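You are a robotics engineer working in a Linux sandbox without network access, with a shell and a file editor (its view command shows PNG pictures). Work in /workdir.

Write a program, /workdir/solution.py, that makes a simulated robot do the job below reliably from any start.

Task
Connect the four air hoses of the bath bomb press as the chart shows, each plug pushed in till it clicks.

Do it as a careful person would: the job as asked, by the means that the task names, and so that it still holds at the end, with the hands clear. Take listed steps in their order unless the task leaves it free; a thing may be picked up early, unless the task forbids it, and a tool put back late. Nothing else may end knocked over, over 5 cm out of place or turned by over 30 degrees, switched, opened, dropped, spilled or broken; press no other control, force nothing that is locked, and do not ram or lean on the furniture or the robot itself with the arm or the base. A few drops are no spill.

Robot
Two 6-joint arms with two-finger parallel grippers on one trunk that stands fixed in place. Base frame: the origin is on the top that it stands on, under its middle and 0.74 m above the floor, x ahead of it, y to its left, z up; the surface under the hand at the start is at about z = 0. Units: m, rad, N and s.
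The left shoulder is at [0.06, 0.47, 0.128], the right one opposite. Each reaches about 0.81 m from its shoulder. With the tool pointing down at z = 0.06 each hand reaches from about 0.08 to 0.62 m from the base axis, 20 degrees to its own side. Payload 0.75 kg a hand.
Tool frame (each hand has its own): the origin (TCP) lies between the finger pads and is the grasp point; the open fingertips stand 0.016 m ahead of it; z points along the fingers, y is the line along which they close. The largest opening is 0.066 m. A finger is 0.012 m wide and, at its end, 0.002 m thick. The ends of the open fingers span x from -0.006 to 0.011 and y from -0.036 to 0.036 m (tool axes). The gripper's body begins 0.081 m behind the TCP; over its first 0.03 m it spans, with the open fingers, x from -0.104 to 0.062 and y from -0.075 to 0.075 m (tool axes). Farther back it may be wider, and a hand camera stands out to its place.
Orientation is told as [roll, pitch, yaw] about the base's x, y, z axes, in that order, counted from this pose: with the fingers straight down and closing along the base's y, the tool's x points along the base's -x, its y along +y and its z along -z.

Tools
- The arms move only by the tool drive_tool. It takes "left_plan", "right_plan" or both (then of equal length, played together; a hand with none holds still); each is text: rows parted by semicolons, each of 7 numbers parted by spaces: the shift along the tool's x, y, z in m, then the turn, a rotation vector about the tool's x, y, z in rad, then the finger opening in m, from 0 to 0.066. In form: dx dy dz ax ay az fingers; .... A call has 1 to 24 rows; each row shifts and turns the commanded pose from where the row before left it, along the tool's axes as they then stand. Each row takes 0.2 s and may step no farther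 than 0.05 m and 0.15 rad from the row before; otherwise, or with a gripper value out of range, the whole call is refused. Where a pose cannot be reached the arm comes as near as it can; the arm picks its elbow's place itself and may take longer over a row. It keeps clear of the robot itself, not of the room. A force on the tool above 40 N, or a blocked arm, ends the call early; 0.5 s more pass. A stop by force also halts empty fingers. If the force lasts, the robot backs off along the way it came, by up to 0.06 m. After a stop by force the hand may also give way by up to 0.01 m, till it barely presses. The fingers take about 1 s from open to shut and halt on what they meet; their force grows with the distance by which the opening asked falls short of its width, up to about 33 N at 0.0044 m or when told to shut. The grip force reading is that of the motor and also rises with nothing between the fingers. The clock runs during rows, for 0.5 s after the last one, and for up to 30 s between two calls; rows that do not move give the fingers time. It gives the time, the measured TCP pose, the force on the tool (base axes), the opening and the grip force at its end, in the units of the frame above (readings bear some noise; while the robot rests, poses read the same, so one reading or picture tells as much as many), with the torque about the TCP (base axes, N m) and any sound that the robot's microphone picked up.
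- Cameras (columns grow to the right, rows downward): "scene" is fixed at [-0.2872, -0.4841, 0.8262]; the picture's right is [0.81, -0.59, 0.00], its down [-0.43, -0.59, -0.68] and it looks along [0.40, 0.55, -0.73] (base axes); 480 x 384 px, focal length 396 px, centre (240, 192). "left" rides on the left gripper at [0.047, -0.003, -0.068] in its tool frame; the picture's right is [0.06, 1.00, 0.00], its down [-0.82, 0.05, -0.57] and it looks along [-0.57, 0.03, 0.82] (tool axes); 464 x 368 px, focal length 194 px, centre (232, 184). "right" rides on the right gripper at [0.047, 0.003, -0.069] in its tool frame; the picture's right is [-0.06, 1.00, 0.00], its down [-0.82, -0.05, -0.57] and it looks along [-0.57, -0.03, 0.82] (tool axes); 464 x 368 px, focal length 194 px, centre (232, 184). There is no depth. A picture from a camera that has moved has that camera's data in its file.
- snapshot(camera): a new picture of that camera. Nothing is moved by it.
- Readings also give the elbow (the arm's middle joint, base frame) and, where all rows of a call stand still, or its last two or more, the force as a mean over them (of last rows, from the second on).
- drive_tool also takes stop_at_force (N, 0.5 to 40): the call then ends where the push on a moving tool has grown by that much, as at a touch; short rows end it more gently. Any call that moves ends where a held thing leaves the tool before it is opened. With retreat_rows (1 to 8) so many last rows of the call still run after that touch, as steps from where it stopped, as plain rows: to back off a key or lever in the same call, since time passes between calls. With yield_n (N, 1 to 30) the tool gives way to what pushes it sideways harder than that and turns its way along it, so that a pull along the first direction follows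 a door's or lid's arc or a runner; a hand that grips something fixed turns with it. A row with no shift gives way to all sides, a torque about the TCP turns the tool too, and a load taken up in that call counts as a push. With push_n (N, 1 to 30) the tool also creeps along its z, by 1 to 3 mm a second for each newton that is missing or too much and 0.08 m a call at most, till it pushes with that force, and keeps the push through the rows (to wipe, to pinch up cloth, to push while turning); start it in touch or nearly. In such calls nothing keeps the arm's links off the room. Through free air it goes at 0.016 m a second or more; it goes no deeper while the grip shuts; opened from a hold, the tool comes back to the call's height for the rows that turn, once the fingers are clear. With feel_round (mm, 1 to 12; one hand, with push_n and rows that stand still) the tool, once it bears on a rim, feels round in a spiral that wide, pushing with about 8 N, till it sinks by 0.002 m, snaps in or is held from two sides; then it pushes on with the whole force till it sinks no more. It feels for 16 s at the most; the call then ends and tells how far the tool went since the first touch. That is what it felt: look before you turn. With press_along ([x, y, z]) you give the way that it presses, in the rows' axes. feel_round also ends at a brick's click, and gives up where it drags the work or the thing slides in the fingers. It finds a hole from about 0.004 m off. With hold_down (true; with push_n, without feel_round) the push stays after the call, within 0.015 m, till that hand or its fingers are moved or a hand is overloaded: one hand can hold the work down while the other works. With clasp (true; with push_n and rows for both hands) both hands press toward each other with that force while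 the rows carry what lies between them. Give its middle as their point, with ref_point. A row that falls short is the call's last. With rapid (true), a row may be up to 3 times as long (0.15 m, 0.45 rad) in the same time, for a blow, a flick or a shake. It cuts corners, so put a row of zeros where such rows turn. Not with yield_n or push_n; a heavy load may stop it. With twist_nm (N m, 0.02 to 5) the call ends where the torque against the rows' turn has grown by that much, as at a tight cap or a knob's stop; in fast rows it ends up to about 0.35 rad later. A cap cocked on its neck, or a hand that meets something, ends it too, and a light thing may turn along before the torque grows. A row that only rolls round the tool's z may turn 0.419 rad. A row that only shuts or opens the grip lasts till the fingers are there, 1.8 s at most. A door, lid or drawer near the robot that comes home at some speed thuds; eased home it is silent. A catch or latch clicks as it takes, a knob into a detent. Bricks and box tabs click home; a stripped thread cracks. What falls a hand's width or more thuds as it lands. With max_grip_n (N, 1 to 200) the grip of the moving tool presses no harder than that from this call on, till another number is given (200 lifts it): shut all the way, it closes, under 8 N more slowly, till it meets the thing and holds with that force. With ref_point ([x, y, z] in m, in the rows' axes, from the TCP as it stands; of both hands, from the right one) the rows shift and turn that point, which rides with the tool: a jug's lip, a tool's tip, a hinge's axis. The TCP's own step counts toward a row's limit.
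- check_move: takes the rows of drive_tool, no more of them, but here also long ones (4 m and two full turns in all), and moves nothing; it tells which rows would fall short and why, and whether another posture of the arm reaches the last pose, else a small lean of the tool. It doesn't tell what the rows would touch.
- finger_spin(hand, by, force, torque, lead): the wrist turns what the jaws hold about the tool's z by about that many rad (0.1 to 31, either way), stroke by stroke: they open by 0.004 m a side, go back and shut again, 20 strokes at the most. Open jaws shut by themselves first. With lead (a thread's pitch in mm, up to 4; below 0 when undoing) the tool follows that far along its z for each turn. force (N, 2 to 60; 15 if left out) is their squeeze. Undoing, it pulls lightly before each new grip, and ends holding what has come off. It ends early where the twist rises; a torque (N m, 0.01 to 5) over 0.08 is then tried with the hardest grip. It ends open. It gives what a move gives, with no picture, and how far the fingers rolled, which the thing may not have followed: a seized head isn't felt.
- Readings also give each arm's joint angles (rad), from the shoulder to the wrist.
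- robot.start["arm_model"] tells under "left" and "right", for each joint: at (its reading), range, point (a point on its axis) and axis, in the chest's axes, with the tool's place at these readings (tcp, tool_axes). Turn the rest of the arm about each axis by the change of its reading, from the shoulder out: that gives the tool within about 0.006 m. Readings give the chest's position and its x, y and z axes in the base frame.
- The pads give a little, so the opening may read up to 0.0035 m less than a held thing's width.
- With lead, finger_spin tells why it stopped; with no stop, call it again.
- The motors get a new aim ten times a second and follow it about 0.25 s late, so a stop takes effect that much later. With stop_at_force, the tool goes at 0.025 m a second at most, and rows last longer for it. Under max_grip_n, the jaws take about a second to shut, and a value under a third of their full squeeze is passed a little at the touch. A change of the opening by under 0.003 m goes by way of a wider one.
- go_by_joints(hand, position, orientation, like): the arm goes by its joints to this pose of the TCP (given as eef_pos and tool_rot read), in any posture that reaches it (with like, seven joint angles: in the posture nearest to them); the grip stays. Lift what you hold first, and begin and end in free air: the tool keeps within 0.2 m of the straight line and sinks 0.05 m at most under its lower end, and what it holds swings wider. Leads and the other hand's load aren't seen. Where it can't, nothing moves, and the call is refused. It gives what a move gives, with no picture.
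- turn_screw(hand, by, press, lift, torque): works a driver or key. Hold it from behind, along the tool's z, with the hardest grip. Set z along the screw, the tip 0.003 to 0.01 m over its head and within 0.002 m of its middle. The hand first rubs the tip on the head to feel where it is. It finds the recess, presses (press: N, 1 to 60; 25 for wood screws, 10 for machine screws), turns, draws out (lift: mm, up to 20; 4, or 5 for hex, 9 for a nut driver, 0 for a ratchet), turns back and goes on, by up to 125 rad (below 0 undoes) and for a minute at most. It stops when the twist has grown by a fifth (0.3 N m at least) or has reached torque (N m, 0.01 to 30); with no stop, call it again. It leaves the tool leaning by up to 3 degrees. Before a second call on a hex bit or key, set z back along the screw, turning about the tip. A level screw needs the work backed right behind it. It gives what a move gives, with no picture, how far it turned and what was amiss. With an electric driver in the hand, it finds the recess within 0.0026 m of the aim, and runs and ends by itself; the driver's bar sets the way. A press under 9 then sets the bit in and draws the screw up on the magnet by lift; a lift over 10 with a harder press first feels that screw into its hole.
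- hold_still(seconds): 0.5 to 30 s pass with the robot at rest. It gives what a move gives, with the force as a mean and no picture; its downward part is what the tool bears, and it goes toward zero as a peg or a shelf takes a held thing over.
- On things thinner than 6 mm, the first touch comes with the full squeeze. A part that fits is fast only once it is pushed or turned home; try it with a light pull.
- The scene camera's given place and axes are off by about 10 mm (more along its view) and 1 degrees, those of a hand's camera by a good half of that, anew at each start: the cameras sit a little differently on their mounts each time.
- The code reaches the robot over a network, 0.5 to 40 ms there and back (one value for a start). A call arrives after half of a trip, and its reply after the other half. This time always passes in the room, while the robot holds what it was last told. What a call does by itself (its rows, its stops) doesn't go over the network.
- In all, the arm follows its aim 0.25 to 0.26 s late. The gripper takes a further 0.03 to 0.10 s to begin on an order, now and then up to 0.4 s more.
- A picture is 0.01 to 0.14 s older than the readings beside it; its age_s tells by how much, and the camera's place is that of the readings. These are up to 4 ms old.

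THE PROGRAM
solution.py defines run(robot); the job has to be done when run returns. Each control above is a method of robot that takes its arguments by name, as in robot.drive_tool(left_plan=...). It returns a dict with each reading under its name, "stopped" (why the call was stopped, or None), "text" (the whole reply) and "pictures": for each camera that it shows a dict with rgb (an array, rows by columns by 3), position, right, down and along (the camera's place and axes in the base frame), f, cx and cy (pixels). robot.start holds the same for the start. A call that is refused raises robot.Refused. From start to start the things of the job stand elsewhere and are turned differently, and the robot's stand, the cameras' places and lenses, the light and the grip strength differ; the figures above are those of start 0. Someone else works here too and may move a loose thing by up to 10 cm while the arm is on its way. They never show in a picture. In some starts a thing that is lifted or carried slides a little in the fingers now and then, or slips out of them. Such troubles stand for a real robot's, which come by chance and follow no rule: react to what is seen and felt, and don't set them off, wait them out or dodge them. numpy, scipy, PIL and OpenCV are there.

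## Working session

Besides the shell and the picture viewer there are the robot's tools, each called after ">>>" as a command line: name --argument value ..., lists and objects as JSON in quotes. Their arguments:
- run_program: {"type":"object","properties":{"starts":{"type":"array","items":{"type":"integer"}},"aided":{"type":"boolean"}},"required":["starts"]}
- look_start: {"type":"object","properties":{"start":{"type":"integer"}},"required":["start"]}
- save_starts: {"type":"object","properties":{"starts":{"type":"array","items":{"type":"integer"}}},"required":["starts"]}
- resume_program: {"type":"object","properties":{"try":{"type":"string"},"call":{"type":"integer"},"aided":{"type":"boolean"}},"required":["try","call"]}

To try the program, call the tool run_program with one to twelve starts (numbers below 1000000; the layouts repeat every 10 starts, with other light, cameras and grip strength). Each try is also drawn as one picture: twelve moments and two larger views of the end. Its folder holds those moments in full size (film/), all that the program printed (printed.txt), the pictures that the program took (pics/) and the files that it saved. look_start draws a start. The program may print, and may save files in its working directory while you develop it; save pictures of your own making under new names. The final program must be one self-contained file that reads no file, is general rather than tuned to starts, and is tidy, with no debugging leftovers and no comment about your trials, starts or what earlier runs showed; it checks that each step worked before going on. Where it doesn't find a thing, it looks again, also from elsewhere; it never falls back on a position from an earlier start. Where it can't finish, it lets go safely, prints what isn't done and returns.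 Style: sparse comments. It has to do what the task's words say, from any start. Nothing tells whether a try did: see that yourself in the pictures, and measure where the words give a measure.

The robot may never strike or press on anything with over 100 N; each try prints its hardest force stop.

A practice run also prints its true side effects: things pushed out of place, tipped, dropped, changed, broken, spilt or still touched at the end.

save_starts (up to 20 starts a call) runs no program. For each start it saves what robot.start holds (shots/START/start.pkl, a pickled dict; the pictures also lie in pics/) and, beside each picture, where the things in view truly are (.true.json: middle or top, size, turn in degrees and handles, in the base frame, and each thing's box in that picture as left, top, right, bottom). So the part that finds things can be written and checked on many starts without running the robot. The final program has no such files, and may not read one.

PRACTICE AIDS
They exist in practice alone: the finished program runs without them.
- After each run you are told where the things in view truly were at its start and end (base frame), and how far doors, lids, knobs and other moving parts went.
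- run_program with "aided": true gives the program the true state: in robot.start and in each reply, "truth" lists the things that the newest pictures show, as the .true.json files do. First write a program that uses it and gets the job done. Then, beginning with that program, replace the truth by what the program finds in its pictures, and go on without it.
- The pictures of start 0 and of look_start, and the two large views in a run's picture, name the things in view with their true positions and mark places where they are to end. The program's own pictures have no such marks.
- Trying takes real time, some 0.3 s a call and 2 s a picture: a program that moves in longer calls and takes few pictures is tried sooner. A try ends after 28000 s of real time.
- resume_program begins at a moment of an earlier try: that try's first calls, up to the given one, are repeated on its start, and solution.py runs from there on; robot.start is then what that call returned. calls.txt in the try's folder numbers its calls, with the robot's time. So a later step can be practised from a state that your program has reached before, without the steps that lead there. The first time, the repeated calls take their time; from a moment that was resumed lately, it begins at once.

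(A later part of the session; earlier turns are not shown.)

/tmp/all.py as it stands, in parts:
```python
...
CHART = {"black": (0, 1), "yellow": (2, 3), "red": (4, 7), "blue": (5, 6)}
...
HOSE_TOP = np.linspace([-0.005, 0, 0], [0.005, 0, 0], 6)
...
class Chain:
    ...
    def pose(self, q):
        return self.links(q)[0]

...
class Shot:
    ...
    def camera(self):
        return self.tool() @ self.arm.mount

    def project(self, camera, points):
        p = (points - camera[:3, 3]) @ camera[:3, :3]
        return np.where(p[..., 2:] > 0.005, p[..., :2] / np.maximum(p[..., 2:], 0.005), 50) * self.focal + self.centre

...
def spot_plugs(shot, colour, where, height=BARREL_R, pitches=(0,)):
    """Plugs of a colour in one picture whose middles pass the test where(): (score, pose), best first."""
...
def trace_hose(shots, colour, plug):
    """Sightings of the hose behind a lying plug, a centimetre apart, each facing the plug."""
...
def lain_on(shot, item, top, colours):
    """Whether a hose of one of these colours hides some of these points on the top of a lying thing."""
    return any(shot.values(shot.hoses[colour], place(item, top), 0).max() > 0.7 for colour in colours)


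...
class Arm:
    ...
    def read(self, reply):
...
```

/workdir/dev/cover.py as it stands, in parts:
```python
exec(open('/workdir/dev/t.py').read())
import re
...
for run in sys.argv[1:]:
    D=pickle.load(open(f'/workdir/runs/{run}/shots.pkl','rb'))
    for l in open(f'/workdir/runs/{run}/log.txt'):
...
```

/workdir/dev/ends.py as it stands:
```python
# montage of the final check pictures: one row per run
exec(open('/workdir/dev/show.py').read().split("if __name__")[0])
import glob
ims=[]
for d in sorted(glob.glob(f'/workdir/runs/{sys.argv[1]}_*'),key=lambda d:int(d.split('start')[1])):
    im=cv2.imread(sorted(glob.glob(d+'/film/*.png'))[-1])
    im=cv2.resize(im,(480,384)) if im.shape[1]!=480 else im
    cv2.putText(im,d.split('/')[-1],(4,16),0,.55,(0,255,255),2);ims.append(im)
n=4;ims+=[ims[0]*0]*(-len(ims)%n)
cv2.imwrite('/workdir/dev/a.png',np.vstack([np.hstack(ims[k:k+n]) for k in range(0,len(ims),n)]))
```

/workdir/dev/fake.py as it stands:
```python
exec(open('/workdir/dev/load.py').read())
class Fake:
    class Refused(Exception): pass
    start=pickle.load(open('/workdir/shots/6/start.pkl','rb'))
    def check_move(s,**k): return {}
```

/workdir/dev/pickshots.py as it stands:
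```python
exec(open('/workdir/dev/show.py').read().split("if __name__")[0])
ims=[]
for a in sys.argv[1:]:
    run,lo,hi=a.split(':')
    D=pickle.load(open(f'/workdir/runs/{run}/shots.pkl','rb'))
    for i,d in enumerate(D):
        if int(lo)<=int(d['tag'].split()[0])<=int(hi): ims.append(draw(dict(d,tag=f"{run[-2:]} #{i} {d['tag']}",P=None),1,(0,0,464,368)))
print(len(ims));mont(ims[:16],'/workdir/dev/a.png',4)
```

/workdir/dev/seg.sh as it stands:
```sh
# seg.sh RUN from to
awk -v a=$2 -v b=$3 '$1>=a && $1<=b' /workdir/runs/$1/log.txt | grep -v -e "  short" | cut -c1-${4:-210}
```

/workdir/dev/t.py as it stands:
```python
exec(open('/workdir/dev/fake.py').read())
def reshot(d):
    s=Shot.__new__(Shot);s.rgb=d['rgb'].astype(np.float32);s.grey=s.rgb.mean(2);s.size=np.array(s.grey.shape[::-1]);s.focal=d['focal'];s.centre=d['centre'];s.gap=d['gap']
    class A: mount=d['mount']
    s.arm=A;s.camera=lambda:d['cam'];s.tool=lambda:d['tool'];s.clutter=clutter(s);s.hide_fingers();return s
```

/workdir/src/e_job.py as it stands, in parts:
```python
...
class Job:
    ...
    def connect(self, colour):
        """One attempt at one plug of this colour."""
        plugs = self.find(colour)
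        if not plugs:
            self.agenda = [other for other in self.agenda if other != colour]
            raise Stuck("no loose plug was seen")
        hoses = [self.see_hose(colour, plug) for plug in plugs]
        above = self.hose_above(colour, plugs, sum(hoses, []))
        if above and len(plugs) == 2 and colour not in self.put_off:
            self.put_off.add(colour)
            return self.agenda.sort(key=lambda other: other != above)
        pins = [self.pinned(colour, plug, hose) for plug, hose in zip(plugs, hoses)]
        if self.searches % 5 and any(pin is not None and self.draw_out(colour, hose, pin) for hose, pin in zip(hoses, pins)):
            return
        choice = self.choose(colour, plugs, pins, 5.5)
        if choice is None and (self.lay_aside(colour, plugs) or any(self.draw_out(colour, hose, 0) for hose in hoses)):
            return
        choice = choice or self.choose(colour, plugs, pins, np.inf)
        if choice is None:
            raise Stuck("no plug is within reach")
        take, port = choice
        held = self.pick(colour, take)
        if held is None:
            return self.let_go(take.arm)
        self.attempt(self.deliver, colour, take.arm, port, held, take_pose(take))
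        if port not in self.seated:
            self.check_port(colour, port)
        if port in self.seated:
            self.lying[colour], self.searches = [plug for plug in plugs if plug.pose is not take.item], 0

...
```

View /workdir/dev/a.png

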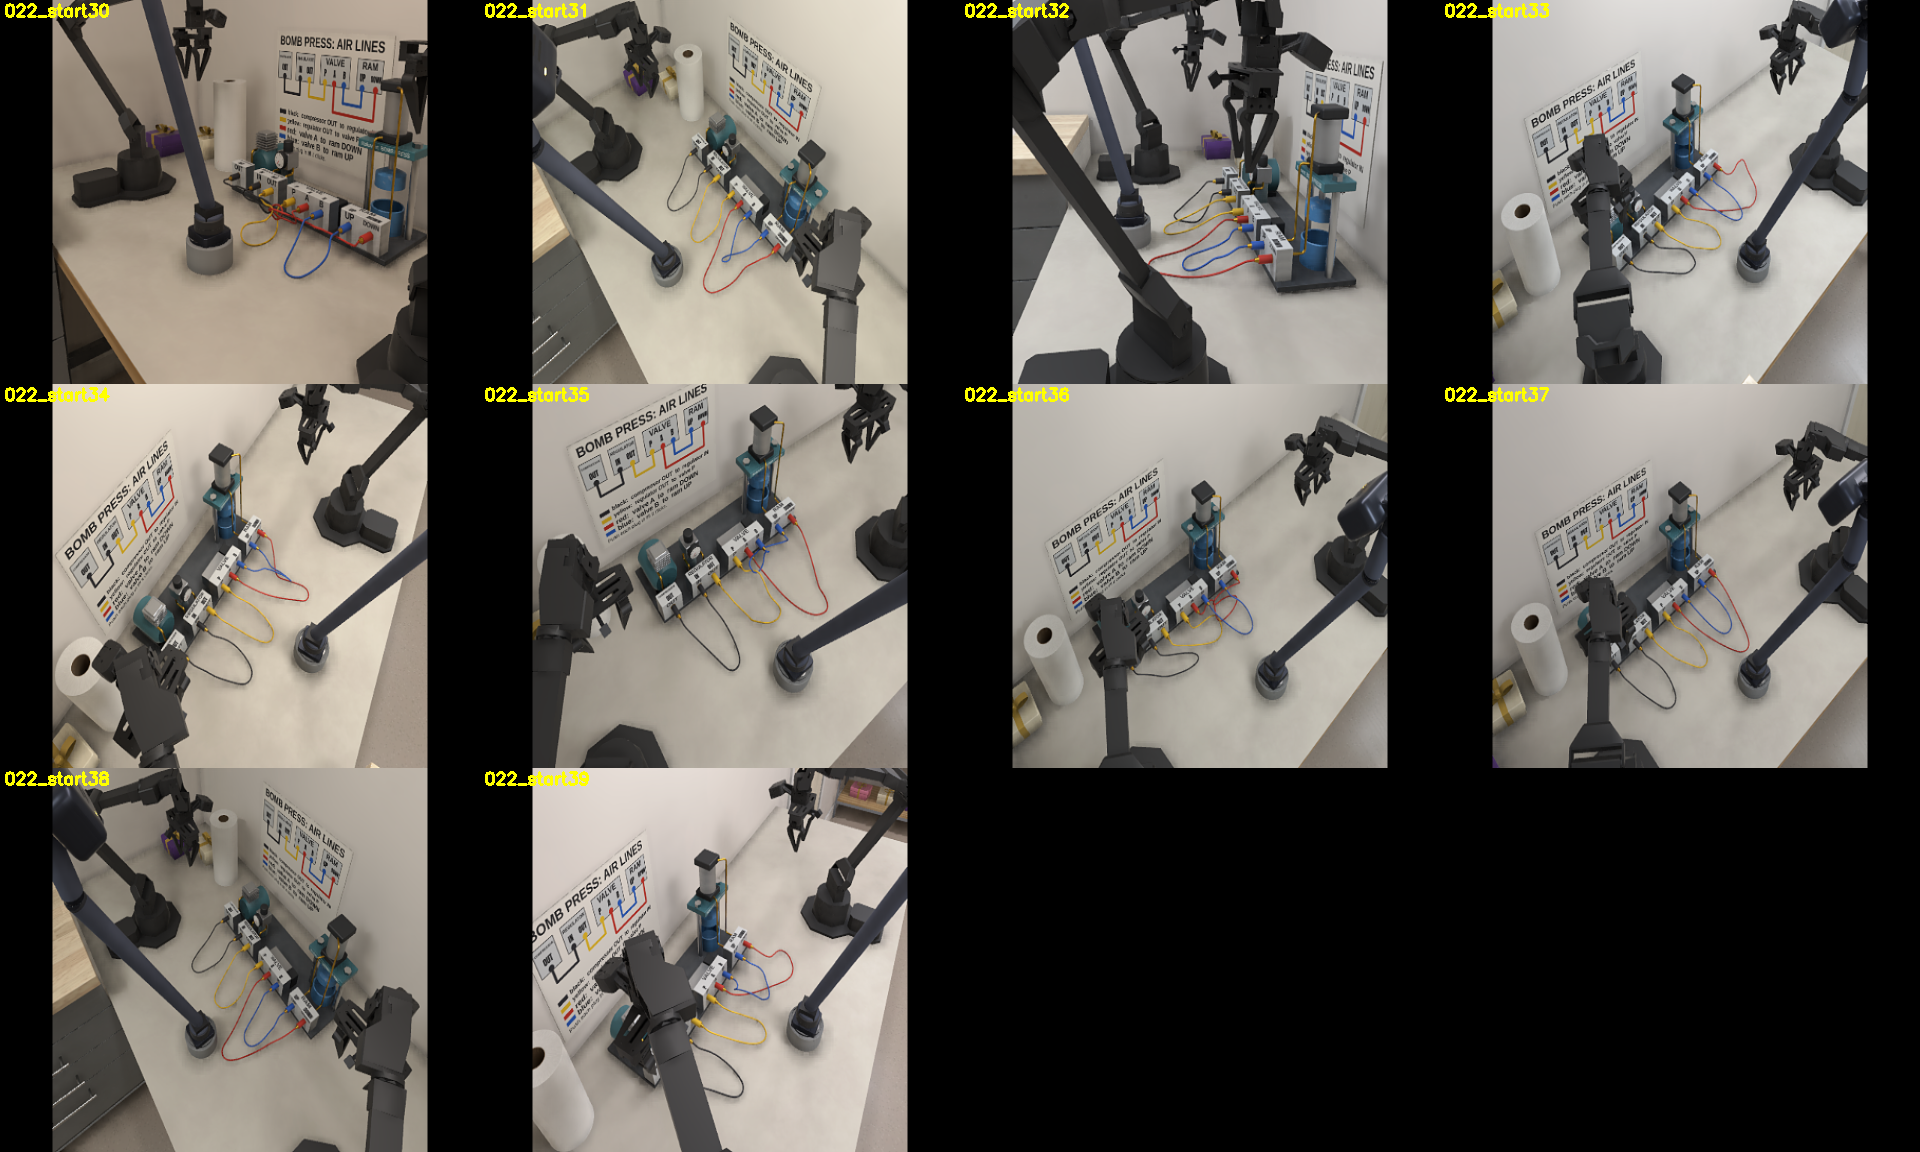

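>>> run_program --starts '[40,43,46,48,50,56]' --aided false

```text
start 40: the program ran to its end; ended at 1132 s after 892 calls; force stops 0; side effects: none; picture: runs/023_start40/film.png
truly, at the start (base frame, m): black air hose middle [0.102, -0.077, 0.005]; black hose plug middle [0.078, 0.042, 0.007], turned 1.0 degrees; black hose plug middle [0.119, 0.042, 0.007], turned 0.0 degrees; yellow air hose middle [0.154, -0.113, 0.004]; yellow hose plug middle [0.157, 0.005, 0.007], turned -8.0 degrees; yellow hose plug middle [0.196, -0.002, 0.007], turned -8.0 degrees; red air hose middle [0.119, -0.015, 0.004]; red hose plug middle [0.11, 0.134, 0.007], turned -2.0 degrees; red hose plug middle [0.15, 0.132, 0.007], turned -2.0 degrees; blue air hose middle [0.155, -0.278, 0.003]; blue hose plug middle [0.055, -0.313, 0.008], turned 102.0 degrees; blue hose plug middle [0.049, -0.272, 0.007], turned 98.0 degrees; bath bomb press middle [0.355, 0.013, 0.144], turned -89.0 degrees; kitchen roll middle [0.384, 0.44, 0.115], turned 110.0 degrees
truly, at the end (base frame, m): black air hose middle [0.215, 0.115, 0.042]; black hose plug middle [0.252, 0.146, 0.045], turned -88.0 degrees; yellow air hose middle [0.22, 0.005, 0.022]; yellow hose plug middle [0.255, 0.017, 0.045], turned -91.0 degrees; yellow hose plug middle [0.253, 0.096, 0.045], turned -88.0 degrees; red air hose middle [0.224, -0.052, 0.023]; red hose plug middle [0.256, -0.029, 0.045], turned -90.0 degrees; red hose plug middle [0.259, -0.208, 0.045], turned -88.0 degrees; blue air hose middle [0.162, -0.132, 0.021]; blue hose plug middle [0.256, -0.074, 0.045], turned -89.0 degrees; blue hose plug middle [0.258, -0.153, 0.045], turned -89.0 degrees; kitchen roll middle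 [0.384, 0.44, 0.115], turned 110.0 degrees; bath bomb press middle [0.355, 0.013, 0.144], turned -89.0 degrees
seated 8 cpu 52

start 43: the program ran to its end; ended at 653 s after 487 calls; force stops 0; side effects: none; picture: runs/023_start43/film.png
truly, at the start (base frame, m): black air hose middle [0.207, 0.107, 0.003]; black hose plug middle [0.162, 0.221, 0.007], turned 11.0 degrees; black hose plug middle [0.202, 0.226, 0.007], turned 12.0 degrees; yellow air hose middle [0.222, -0.08, 0.007]; yellow hose plug middle [0.177, 0.033, 0.008], turned 20.0 degrees; yellow hose plug middle [0.219, 0.034, 0.009], turned 1.0 degrees; red air hose middle [0.159, 0.028, 0.003]; red hose plug middle [0.072, 0.148, 0.007], turned 32.0 degrees; red hose plug middle [0.106, 0.169, 0.007], turned 32.0 degrees; blue air hose middle [0.183, -0.297, 0.003]; blue hose plug middle [0.082, -0.266, 0.007], turned 64.0 degrees; blue hose plug middle [0.102, -0.228, 0.007], turned 63.0 degrees; kitchen roll middle [0.434, 0.49, 0.115], turned 110.0 degrees; bath bomb press middle [0.379, 0.07, 0.144], turned -86.0 degrees
truly, at the end (base frame, m): black air hose middle [0.176, 0.19, 0.018]; black hose plug middle [0.263, 0.286, 0.045], turned -76.0 degrees; black hose plug middle [0.27, 0.197, 0.045], turned -85.0 degrees; yellow air hose middle [0.224, 0.058, 0.037]; yellow hose plug middle [0.274, 0.147, 0.045], turned -86.0 degrees; yellow hose plug middle [0.279, 0.067, 0.045], turned -85.0 degrees; red air hose middle [0.165, -0.112, 0.016]; red hose plug middle [0.283, 0.022, 0.045], turned -87.0 degrees; red hose plug middle [0.295, -0.157, 0.045], turned -85.0 degrees; blue air hose middle [0.192, -0.071, 0.026]; blue hose plug middle [0.286, -0.022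, 0.045], turned -88.0 degrees; blue hose plug middle [0.292, -0.102, 0.045], turned -86.0 degrees; kitchen roll middle [0.434, 0.49, 0.115], turned 110.0 degrees; bath bomb press middle [0.379, 0.07, 0.144], turned -86.0 degrees; box lid middle [0.444, 0.64, 0.057], turned -95.0 degrees; gift box middle [0.444, 0.64, 0.029], turned -95.0 degrees
seated 8 cpu 35

start 46: the program ran to its end; ended at 504 s after 381 calls; force stops 0; side effects: none; picture: runs/023_start46/film.png
truly, at the start (base frame, m): black air hose middle [0.139, 0.051, 0.005]; black hose plug middle [0.155, 0.169, 0.007], turned -15.0 degrees; black hose plug middle [0.193, 0.159, 0.007], turned -15.0 degrees; yellow air hose middle [0.175, -0.038, 0.006]; yellow hose plug middle [0.204, 0.076, 0.007], turned -22.0 degrees; yellow hose plug middle [0.241, 0.061, 0.007], turned -22.0 degrees; red air hose middle [0.134, 0.01, 0.004]; red hose plug middle [0.063, 0.142, 0.007], turned 22.0 degrees; red hose plug middle [0.101, 0.156, 0.007], turned 21.0 degrees; blue air hose middle [0.197, -0.298, 0.003]; blue hose plug middle [0.091, -0.296, 0.007], turned 80.0 degrees; blue hose plug middle [0.1, -0.254, 0.007], turned 78.0 degrees; kitchen roll middle [0.434, 0.49, 0.115], turned 110.0 degrees; bath bomb press middle [0.411, 0.084, 0.144], turned -93.0 degrees; box lid middle [0.444, 0.64, 0.057], turned -95.0 degrees; gift box middle [0.444, 0.64, 0.029], turned -95.0 degrees
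truly, at the end (base frame, m): black air hose middle [0.235, 0.214, 0.021]; black hose plug middle [0.324, 0.314, 0.045], turned -92.0 degrees; black hose plug middle [0.317, 0.225, 0.045], turned -92.0 degrees; yellow air hose middle [0.243, 0.076, 0.021]; yellow hose plug middle [0.315, 0.175, 0.045], turned -93.0 degrees; yellow hose plug middle [0.311, 0.095, 0.045], turned -92.0 degrees; red air hose middle [0.252, -0.042, 0.023]; red hose plug middle [0.307, 0.05, 0.045], turned 88.0 degrees; red hose plug middle [0.298, -0.129, 0.045], turned 85.0 degrees; blue air hose middle [0.209, -0.048, 0.022]; blue hose plug middle [0.306, 0.005, 0.045], turned -94.0 degrees; blue hose plug middle [0.301, -0.075, 0.045], turned -94.0 degrees; kitchen roll middle [0.434, 0.49, 0.115], turned 110.0 degrees; bath bomb press middle [0.411, 0.084, 0.144], turned -93.0 degrees; box lid middle [0.444, 0.64, 0.057], turned -95.0 degrees; gift box middle [0.444, 0.64, 0.029], turned -95.0 degrees
seated 8 cpu 24

start 48: the program ran to its end; ended at 620 s after 512 calls; force stops 0; side effects: none; picture: runs/023_start48/film.png
truly, at the start (base frame, m): black air hose middle [0.132, 0.041, 0.003]; black hose plug middle [0.105, 0.158, 0.007], turned 5.0 degrees; black hose plug middle [0.144, 0.161, 0.007], turned 5.0 degrees; yellow air hose middle [0.168, 0.09, 0.007]; yellow hose plug middle [0.197, 0.205, 0.007], turned -26.0 degrees; yellow hose plug middle [0.233, 0.188, 0.007], turned -26.0 degrees; red air hose middle [0.082, -0.092, 0.003]; red hose plug middle [0.099, 0.057, 0.007], turned 1.0 degrees; blue air hose middle [0.156, -0.276, 0.003]; blue hose plug middle [0.055, -0.257, 0.007], turned 73.0 degrees; blue hose plug middle [0.057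, -0.241, 0.007], turned 78.0 degrees; bath bomb press middle [0.38, 0.045, 0.144], turned -92.0 degrees; kitchen roll middle [0.434, 0.49, 0.115], turned 110.0 degrees
truly, at the end (base frame, m): black air hose middle [0.175, 0.211, 0.02]; black hose plug middle [0.286, 0.273, 0.045], turned -92.0 degrees; black hose plug middle [0.284, 0.183, 0.045], turned -92.0 degrees; yellow air hose middle [0.177, 0.068, 0.018]; yellow hose plug middle [0.282, 0.133, 0.045], turned -88.0 degrees; yellow hose plug middle [0.28, 0.053, 0.045], turned -91.0 degrees; red air hose middle [0.138, -0.086, 0.014]; red hose plug middle [0.279, 0.009, 0.045], turned -93.0 degrees; red hose plug middle [0.273, -0.171, 0.045], turned 85.0 degrees; blue air hose middle [0.208, -0.081, 0.024]; blue hose plug middle [0.275, -0.116, 0.045], turned -93.0 degrees; blue hose plug middle [0.278, -0.037, 0.045], turned 88.0 degrees; kitchen roll middle [0.434, 0.49, 0.115], turned 110.0 degrees; bath bomb press middle [0.38, 0.045, 0.144], turned -92.0 degrees; box lid middle [0.444, 0.64, 0.057], turned -95.0 degrees; gift box middle [0.444, 0.64, 0.029], turned -95.0 degrees
seated 8 cpu 37

start 50: the program ran to its end; ended at 649 s after 507 calls; force stops 0; side effects: none; picture: runs/023_start50/film.png
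truly, at the start (base frame, m): black air hose middle [0.102, -0.077, 0.005]; black hose plug middle [0.078, 0.042, 0.007], turned 1.0 degrees; black hose plug middle [0.119, 0.042, 0.007], turned 0.0 degrees; yellow air hose middle [0.154, -0.113, 0.004]; yellow hose plug middle [0.157, 0.004, 0.007], turned -8.0 degrees; yellow hose plug middle [0.196, -0.002, 0.007], turned -8.0 degrees; red air hose middle [0.119, -0.015, 0.004]; red hose plug middle [0.11, 0.134, 0.007], turned -2.0 degrees; red hose plug middle [0.15, 0.132, 0.007], turned -2.0 degrees; blue air hose middle [0.155, -0.278, 0.003]; blue hose plug middle [0.055, -0.313, 0.008], turned 102.0 degrees; blue hose plug middle [0.049, -0.272, 0.007], turned 98.0 degrees; bath bomb press middle [0.355, 0.013, 0.144], turned -89.0 degrees; kitchen roll middle [0.384, 0.44, 0.115], turned 110.0 degrees
truly, at the end (base frame, m): black air hose middle [0.207, 0.133, 0.028]; black hose plug middle [0.252, 0.237, 0.045], turned -89.0 degrees; black hose plug middle [0.252, 0.147, 0.045], turned -89.0 degrees; yellow air hose middle [0.165, 0.034, 0.021]; yellow hose plug middle [0.253, 0.097, 0.045], turned 91.0 degrees; yellow hose plug middle [0.255, 0.017, 0.045], turned 92.0 degrees; red air hose middle [0.208, -0.037, 0.023]; red hose plug middle [0.255, -0.028, 0.045], turned 92.0 degrees; red hose plug middle [0.259, -0.208, 0.045], turned -89.0 degrees; blue air hose middle [0.162, -0.13, 0.022]; blue hose plug middle [0.257, -0.073, 0.046], turned -91.0 degrees; blue hose plug middle [0.258, -0.153, 0.045], turned -90.0 degrees; kitchen roll middle [0.384, 0.44, 0.115], turned 110.0 degrees; box lid middle [0.394, 0.59, 0.057], turned -95.0 degrees; box lid middle [0.284, 0.72, 0.057], turned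 -86.0 degrees; bath bomb press middle [0.355, 0.014, 0.144], turned -89.0 degrees
seated 8 cpu 31

start 56: the program ran to its end; ended at 571 s after 442 calls; force stops 0; side effects: none; picture: runs/023_start56/film.png
truly, at the start (base frame, m): black air hose middle [0.139, 0.051, 0.005]; black hose plug middle [0.155, 0.169, 0.007], turned -15.0 degrees; black hose plug middle [0.193, 0.159, 0.007], turned -15.0 degrees; yellow air hose middle [0.175, -0.038, 0.006]; yellow hose plug middle [0.204, 0.076, 0.007], turned -22.0 degrees; yellow hose plug middle [0.241, 0.061, 0.007], turned -22.0 degrees; red air hose middle [0.134, 0.01, 0.004]; red hose plug middle [0.063, 0.142, 0.007], turned 22.0 degrees; red hose plug middle [0.101, 0.156, 0.007], turned 21.0 degrees; blue air hose middle [0.197, -0.298, 0.003]; blue hose plug middle [0.091, -0.296, 0.007], turned 80.0 degrees; blue hose plug middle [0.1, -0.254, 0.007], turned 78.0 degrees; kitchen roll middle [0.434, 0.49, 0.115], turned 110.0 degrees; bath bomb press middle [0.411, 0.084, 0.144], turned -93.0 degrees; box lid middle [0.444, 0.64, 0.057], turned -95.0 degrees; gift box middle [0.444, 0.64, 0.029], turned -95.0 degrees
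truly, at the end (base frame, m): black air hose middle [0.235, 0.216, 0.021]; black hose plug middle [0.324, 0.314, 0.045], turned -92.0 degrees; black hose plug middle [0.318, 0.225, 0.045], turned -92.0 degrees; yellow air hose middle [0.221, 0.093, 0.021]; yellow hose plug middle [0.316, 0.175, 0.045], turned -93.0 degrees; yellow hose plug middle [0.31, 0.095, 0.045], turned -93.0 degrees; red air hose middle [0.239, -0.088, 0.015]; red hose plug middle [0.309, 0.05, 0.045], turned 87.0 degrees; red hose plug middle [0.298, -0.13, 0.045], turned -94.0 degrees; blue air hose middle [0.207, -0.039, 0.025]; blue hose plug middle [0.306, 0.006, 0.045], turned -95.0 degrees; blue hose plug middle [0.301, -0.075, 0.045], turned -94.0 degrees; kitchen roll middle [0.434, 0.49, 0.115], turned 110.0 degrees; bath bomb press middle [0.411, 0.084, 0.144], turned -93.0 degrees; box lid middle [0.444, 0.64, 0.057], turned -95.0 degrees; gift box middle [0.444, 0.64, 0.029], turned -95.0 degrees
seated 8 cpu 28
```

```bash
cd /workdir; python3 dev/sum.py 023; python3 dev/ends.py 023
```

```text
023_start40  | 34 bla L(117,36,90)s20>1 PUSHFAIL ok | 102 bla [ABOVE red] none [LAY ASIDE] HOSEl | 180 bla L(144,10,-128)s-30>0 [black plug for compressor OUT: the plug sits badly in the fingers] EMPTY0 | 215 bla [ABOVE red] L(159,15,-158)s0>0 ok | 265 yel [ABOVE red] | 272 red R(122,196,75)s0>7 ok | 318 red R(130,-48,158)s0>4 ok | 356 yel none [LAY ASIDE] | 387 yel [DRAW OUT] [drawn False] L(146,38,68)s0>2 ok | 429 yel [DRAW OUT] [drawn False] none [LAY ASIDE] | 456 yel R(153,14,-173)s-20>3 NOPORT PUSHFAIL PUSHFAIL PUSHFAIL INSFAIL EMPTY3 | 543 yel none [LAY ASIDE] HOSEl | 575 yel [DRAW OUT] [drawn False] L(201,100,52)s-20>3 [yellow plug for valve P: row 6 (left hand): GUARD] EMPTY3 |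 600 yel R(196,96,45)s-10>3 [yellow plug for valve P: row 6 (right hand): GUARD] EMPTY3 | 625 blu R(45,-274,-173)s-10>6 ok | 662 blu R(51,-316,-165)s10>5 ok EMPTY3 | 723 yel [DRAW OUT] [drawn False] L(186,74,52)s-10>3 [yellow plug for valve P: the arm fell short] EMPTY3 | 747 yel R(177,64,52)s0>3 [HEARD pop] ok EMPTY0 | 811 bla none [LAY ASIDE] | 835 bla L(186,237,38)s0>0 ok 

023_start43  | 35 bla L(201,228,98)s-10>1 ok | 70 bla L(160,220,90)s-10>0 ok | 102 yel L(172,32,105)s-20>2 PICKFAIL(0.0295) | 118 yel L(171,74,120)s20>3 [yellow plug for valve P: the plug sits badly in the fingers] EMPTY3 | 156 yel L(165,34,112)s-30>2 [yellow plug for regulator OUT: row 4 (left hand): the held thing left the tool] EMPTY2 | 179 yel L(142,52,105)s-30>2 ok | 217 yel L(174,70,112)s-30>3 ok | 251 red [DRAW OUT] HOSEr | 276 red R(204,-99,105)s-10>7 ok | 312 red R(160,-124,105)s-20>4 ok | 347 blu [DRAW OUT] HOSEr | 369 blu R(231,-260,120)s-10>6 ok | 405 blu none [LAY ASIDE] HOSEr | 428 blu [DRAW OUT] [drawn False] R(160,-268,-135)s-10>5 ok 

023_start46  | 35 bla L(196,156,75)s0>1 ok | 70 bla L(154,174,60)s0>0 ok | 109 yel L(249,62,45)s-10>3 ok | 147 yel L(250,118,30)s-10>2 ok | 178 red [DRAW OUT] HOSEr | 213 red L(210,62,105)s-10>4 ok | 251 red R(240,72,98)s0>7 ok | 285 blu R(99,-256,165)s0>6 ok | 324 blu R(82,-300,-142)s-10>5 ok 

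023_start48  | 35 bla [ABOVE yellow] | 44 yel L(236,189,68)s-10>3 ok | 78 yel L(201,206,68)s0>2 ok | 113 bla L(147,162,90)s-10>1 ok | 148 bla L(106,156,90)s-20>0 ok | 185 red R(96,56,90)s30>7 ok | 234 red none [LAY ASIDE] | 289 red L(112,135,82)s-10>4 ok | 325 blu none [LAY ASIDE] HOSEr | 356 blu R(87,-206,30)s-10>5 PICKFAIL(0.0298) | 379 blu R(88,-206,-165)s0>6 PICKFAIL(0.0298) | 392 blu R(64,-226,172)s20>5 PICKFAIL(0.02) | 413 blu R(63,-230,180)s10>5 ok | 449 blu R(116,-154,-158)s-30>6 NOPORT ok 

023_start50  | 35 bla L(117,40,90)s20>1 ok | 79 bla [ABOVE red] none [LAY ASIDE] HOSEl | 164 bla L(147,16,-120)s0>0 ok | 209 yel [DRAW OUT] HOSEr | 245 yel L(214,9,38)s0>3 LEANT8 ok | 288 yel L(166,40,52)s-10>2 ok | 327 red [DRAW OUT] [drawn False] [DRAW OUT] [drawn False] R(148,200,98)s-20>7 ok | 367 red R(75,123,158)s-20>4 ok | 406 blu R(46,-274,-173)s-10>6 ok | 446 blu R(51,-316,-165)s20>5 ok 

023_start56  | 35 bla L(195,156,75)s0>1 ok | 68 bla L(154,172,60)s0>0 [black plug for compressor OUT: row 4 (left hand): the held thing left the tool] EMPTY0 | 93 bla L(148,184,68)s-10>0 ok | 128 yel L(249,60,45)s-20>3 ok | 165 yel L(250,117,30)s-10>2 ok | 196 red [DRAW OUT] HOSEr | 233 red [DRAW OUT] HOSEr | 270 red R(237,-69,82)s-30>7 ok | 303 red L(190,-60,150)s20>4 ok | 342 blu R(100,-258,150)s0>6 ok | 384 blu R(78,-298,-135)s-20>5 ok 
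```

View /workdir/dev/a.png

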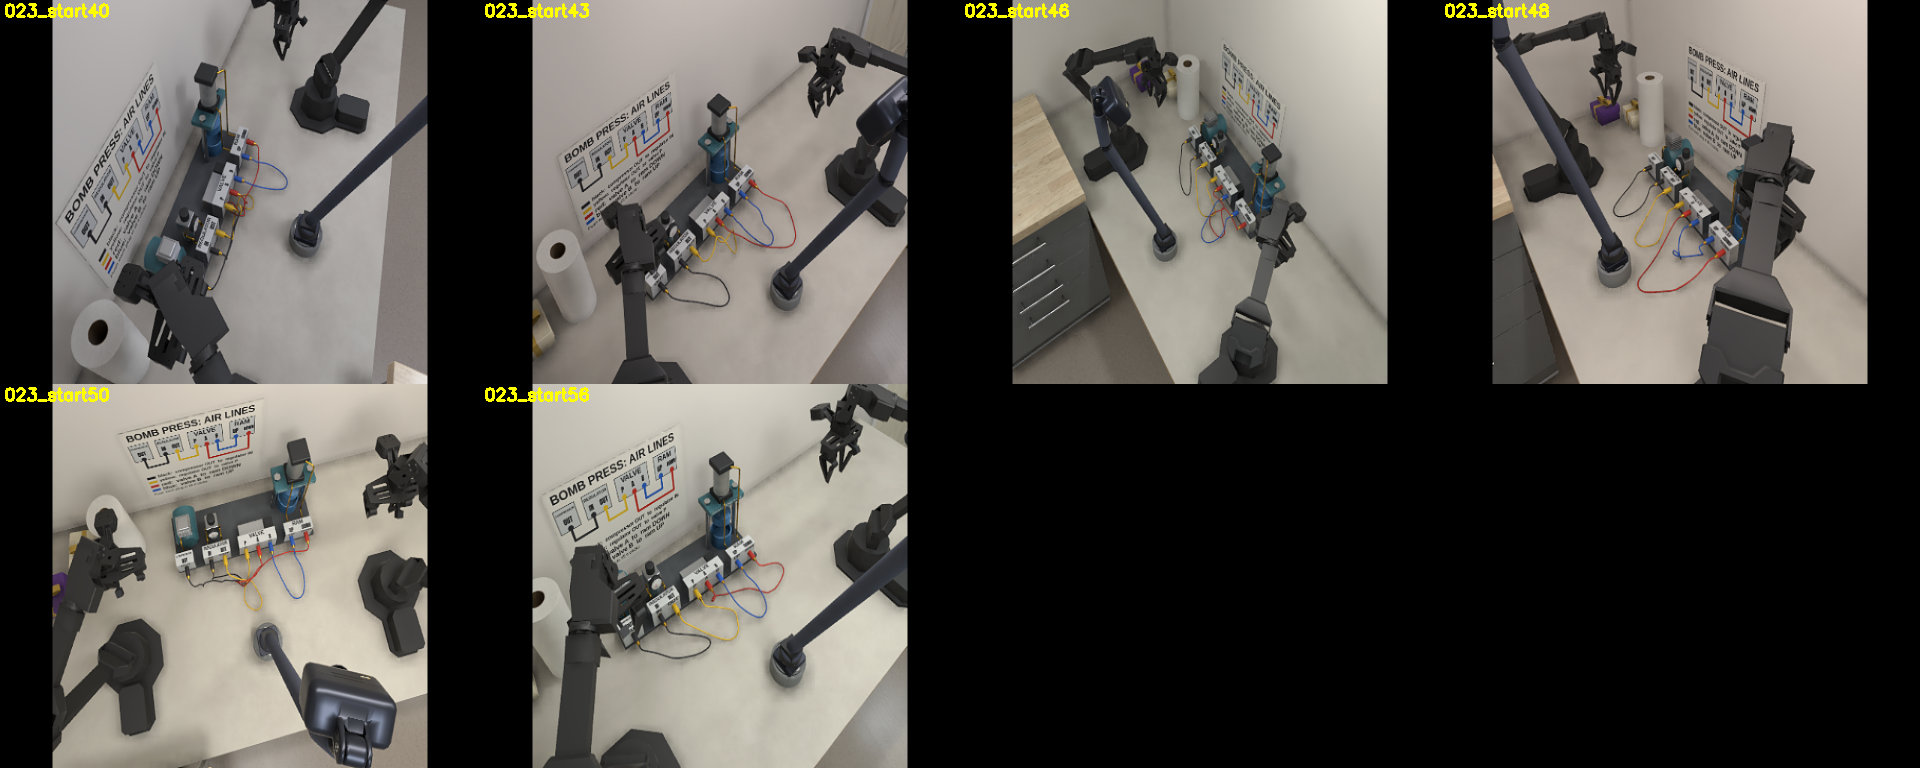

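```bash
cd /workdir; cat > dev/tr.py <<'E'
exec(open('/workdir/dev/t.py').read())
import sys
ims=[]
for a in sys.argv[1:]:
    run,lo,hi,c=a.split(':')
    D=[d for d in pickle.load(open(f'/workdir/runs/{run}/shots.pkl','rb')) if int(lo)<=int(d['tag'].split()[0])<=int(hi)]
    S=[reshot(d) for d in D]
    plugs=[p for sc,p in spot_plugs(S[0],c,lambda m:m[:,0]<.27) if sc>.6][:2]
    P=[trace_hose(S,c,p) for p in plugs]
    for s,d in zip(S,D):
        im=cv2.resize(np.clip(s.rgb*200,0,255).astype(np.uint8)[...,::-1],None,fx=1.4,fy=1.4).copy()
        for pcs in P:
            for pc in pcs:
                u=s.project(s.camera(),pc.pose[:3,3][None])[0]*1.4
                on=[o for o in CHART if o!=c and lain_on(pc.shot,pc.pose,HOSE_TOP,[o])]
                cv2.circle(im,tuple(np.clip(u,-99,999).astype(int).tolist()),4 if on else 2,(255,0,255) if on else (0,255,0),-1)
        cv2.putText(im,run[-2:]+' '+d['tag']+str([len(p) for p in P]),(4,16),0,.55,(0,255,255),1);ims.append(im)
n=3;ims+=[ims[0]*0]*(-len(ims)%n)
cv2.imwrite('/workdir/dev/a.png',np.vstack([np.hstack(ims[k:k+n]) for k in range(0,len(ims),n)]))
E
python3 dev/tr.py 023_start40:33:42:black 023_start43:101:108:yellow 023_start46:34:42:black 023_start46:108:114:yellow
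```

```text
(no output)
```

View /workdir/dev/a.png

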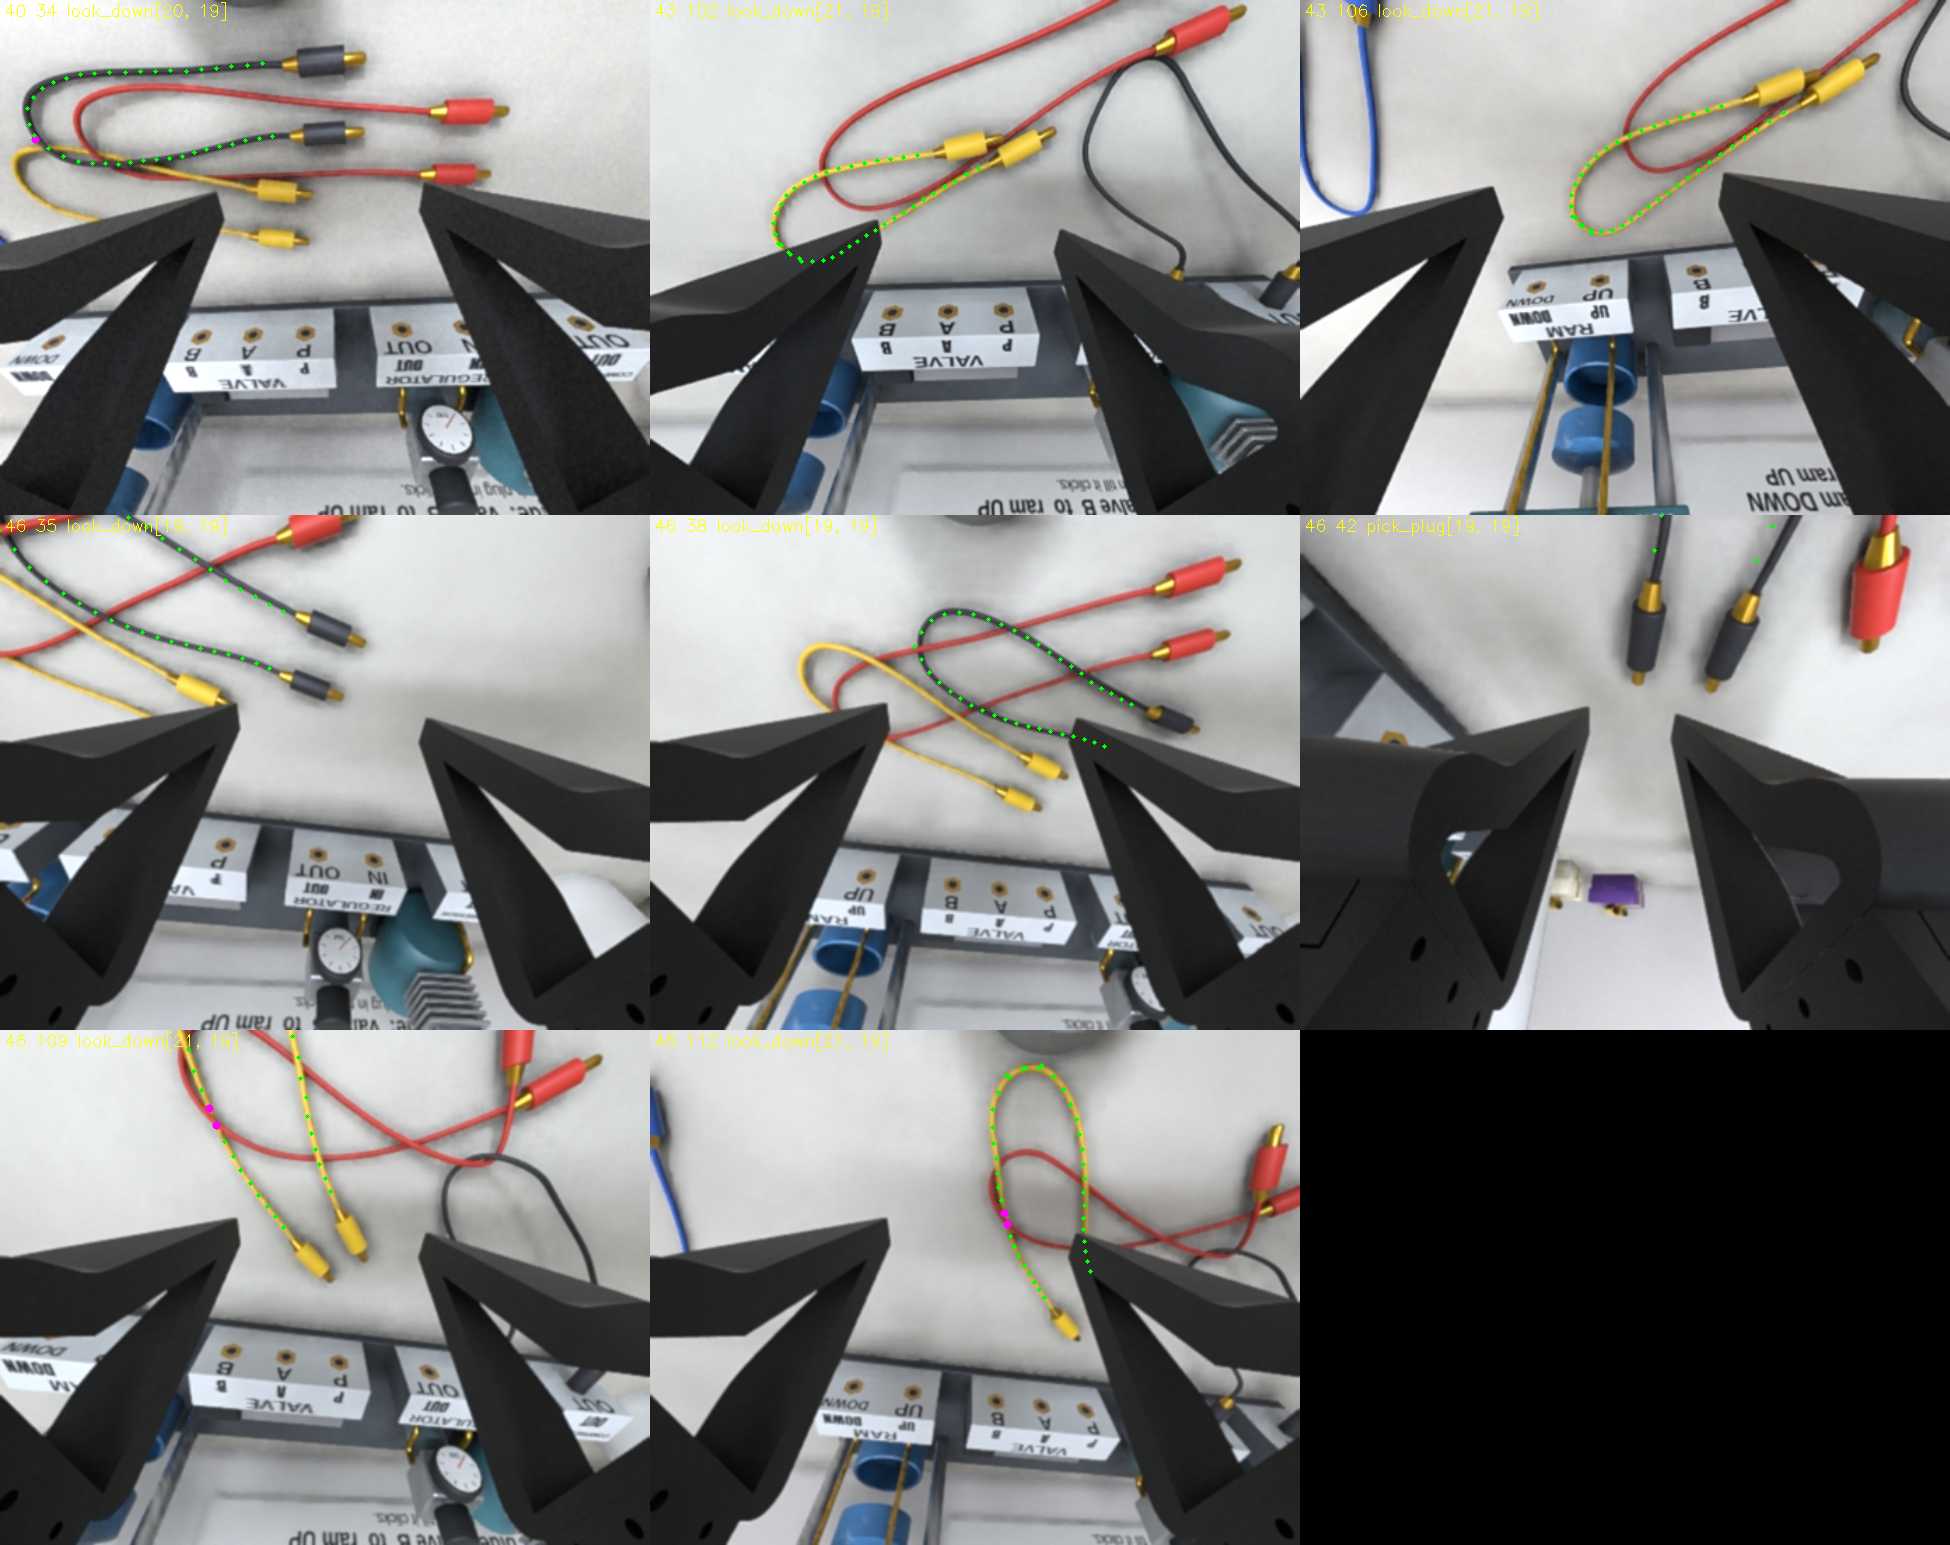

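```bash
cd /workdir; sed -i 's/if above and len(plugs) == 2 and colour not in self.put_off:/if above and colour not in self.put_off:/' src/e_job.py; bash dev/mk.sh; python3 dev/pickshots.py 023_start48:323:325 023_start48:354:415 023_start43:100:122; bash dev/seg.sh 023_start48 356 415 140 | grep -v "guarded"
```

```text
23
356 find #63 blue ['0.91(64.5 -226.5 7.4 y172 p0.0)', '0.83(87.0 -205.5 7.4 y30 p0.0)'] []
362   pinned None 17 (64.5 -226.5 7.4 y172 p0.0)
362   pinned None 2 (87.0 -205.5 7.4 y30 p0.0)
364 choose ('right', '(87.0 -205.5 7.4 y30 p0.0)', -10, 5)
364 take right (87.0 -205.5 7.4 y30 p0.0) -10 25 plug 2.5
366 pick None 0.0298 [1.  0.5 3.6]
379 find #70 blue ['1.00(63.0 -225.0 7.4 y172 p0.0)', '0.85(88.5 -205.5 7.4 y-165 p0.0)'] []
382   pinned None 19 (63.0 -225.0 7.4 y172 p0.0)
382   pinned None 17 (88.5 -205.5 7.4 y-165 p0.0)
384 choose ('right', '(88.5 -205.5 7.4 y-165 p0.0)', 0, 6)
384 take right (88.5 -205.5 7.4 y-165 p0.0) 0 32 plug 5.1
387 pick None 0.0298 [ 0.9 -0.1  4.3]
392 find #73 blue ['0.97(64.5 -226.5 7.4 y172 p0.0)', '0.90(88.5 -205.5 7.4 y-165 p0.0)'] []
395   pinned None 18 (64.5 -226.5 7.4 y172 p0.0)
395   pinned None 16 (88.5 -205.5 7.4 y-165 p0.0)
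397 choose ('right', '(64.5 -226.5 7.4 y172 p0.0)', 20, 5)
397 take right (64.5 -226.5 7.4 y172 p0.0) 20 25 plug 6.1
400   fit #75 (64.0 -226.1 5.4 y174 p1.6) 0.89 []
400   room 0.13 [3. 0.] 34.5
401     creep [-0.2 -0.4  0.1  0.2  0.1 -0.2] [1.6 0.4 2.9]
402   fit #76 (64.3 -226.3 6.3 y173 p1.5) 0.88 []
404     creep [-0.2  0.2  0.3 -0.   0.   0.3] [0.1 0.1 2.2]
405   fit #77 (64.2 -226.2 6.2 y173 p2.1) 0.86 []
406     creep [ 0.1  0.6  0.   0.1  0.  -0.2] [-1.5 -0.5  2.6]
407 pick None 0.02 [-0.9  1.5  3.3]
413 find #78 blue ['1.00(63.0 -229.5 7.4 y180 p0.0)', '0.88(87.0 -208.5 7.4 y-165 p0.0)'] []
```

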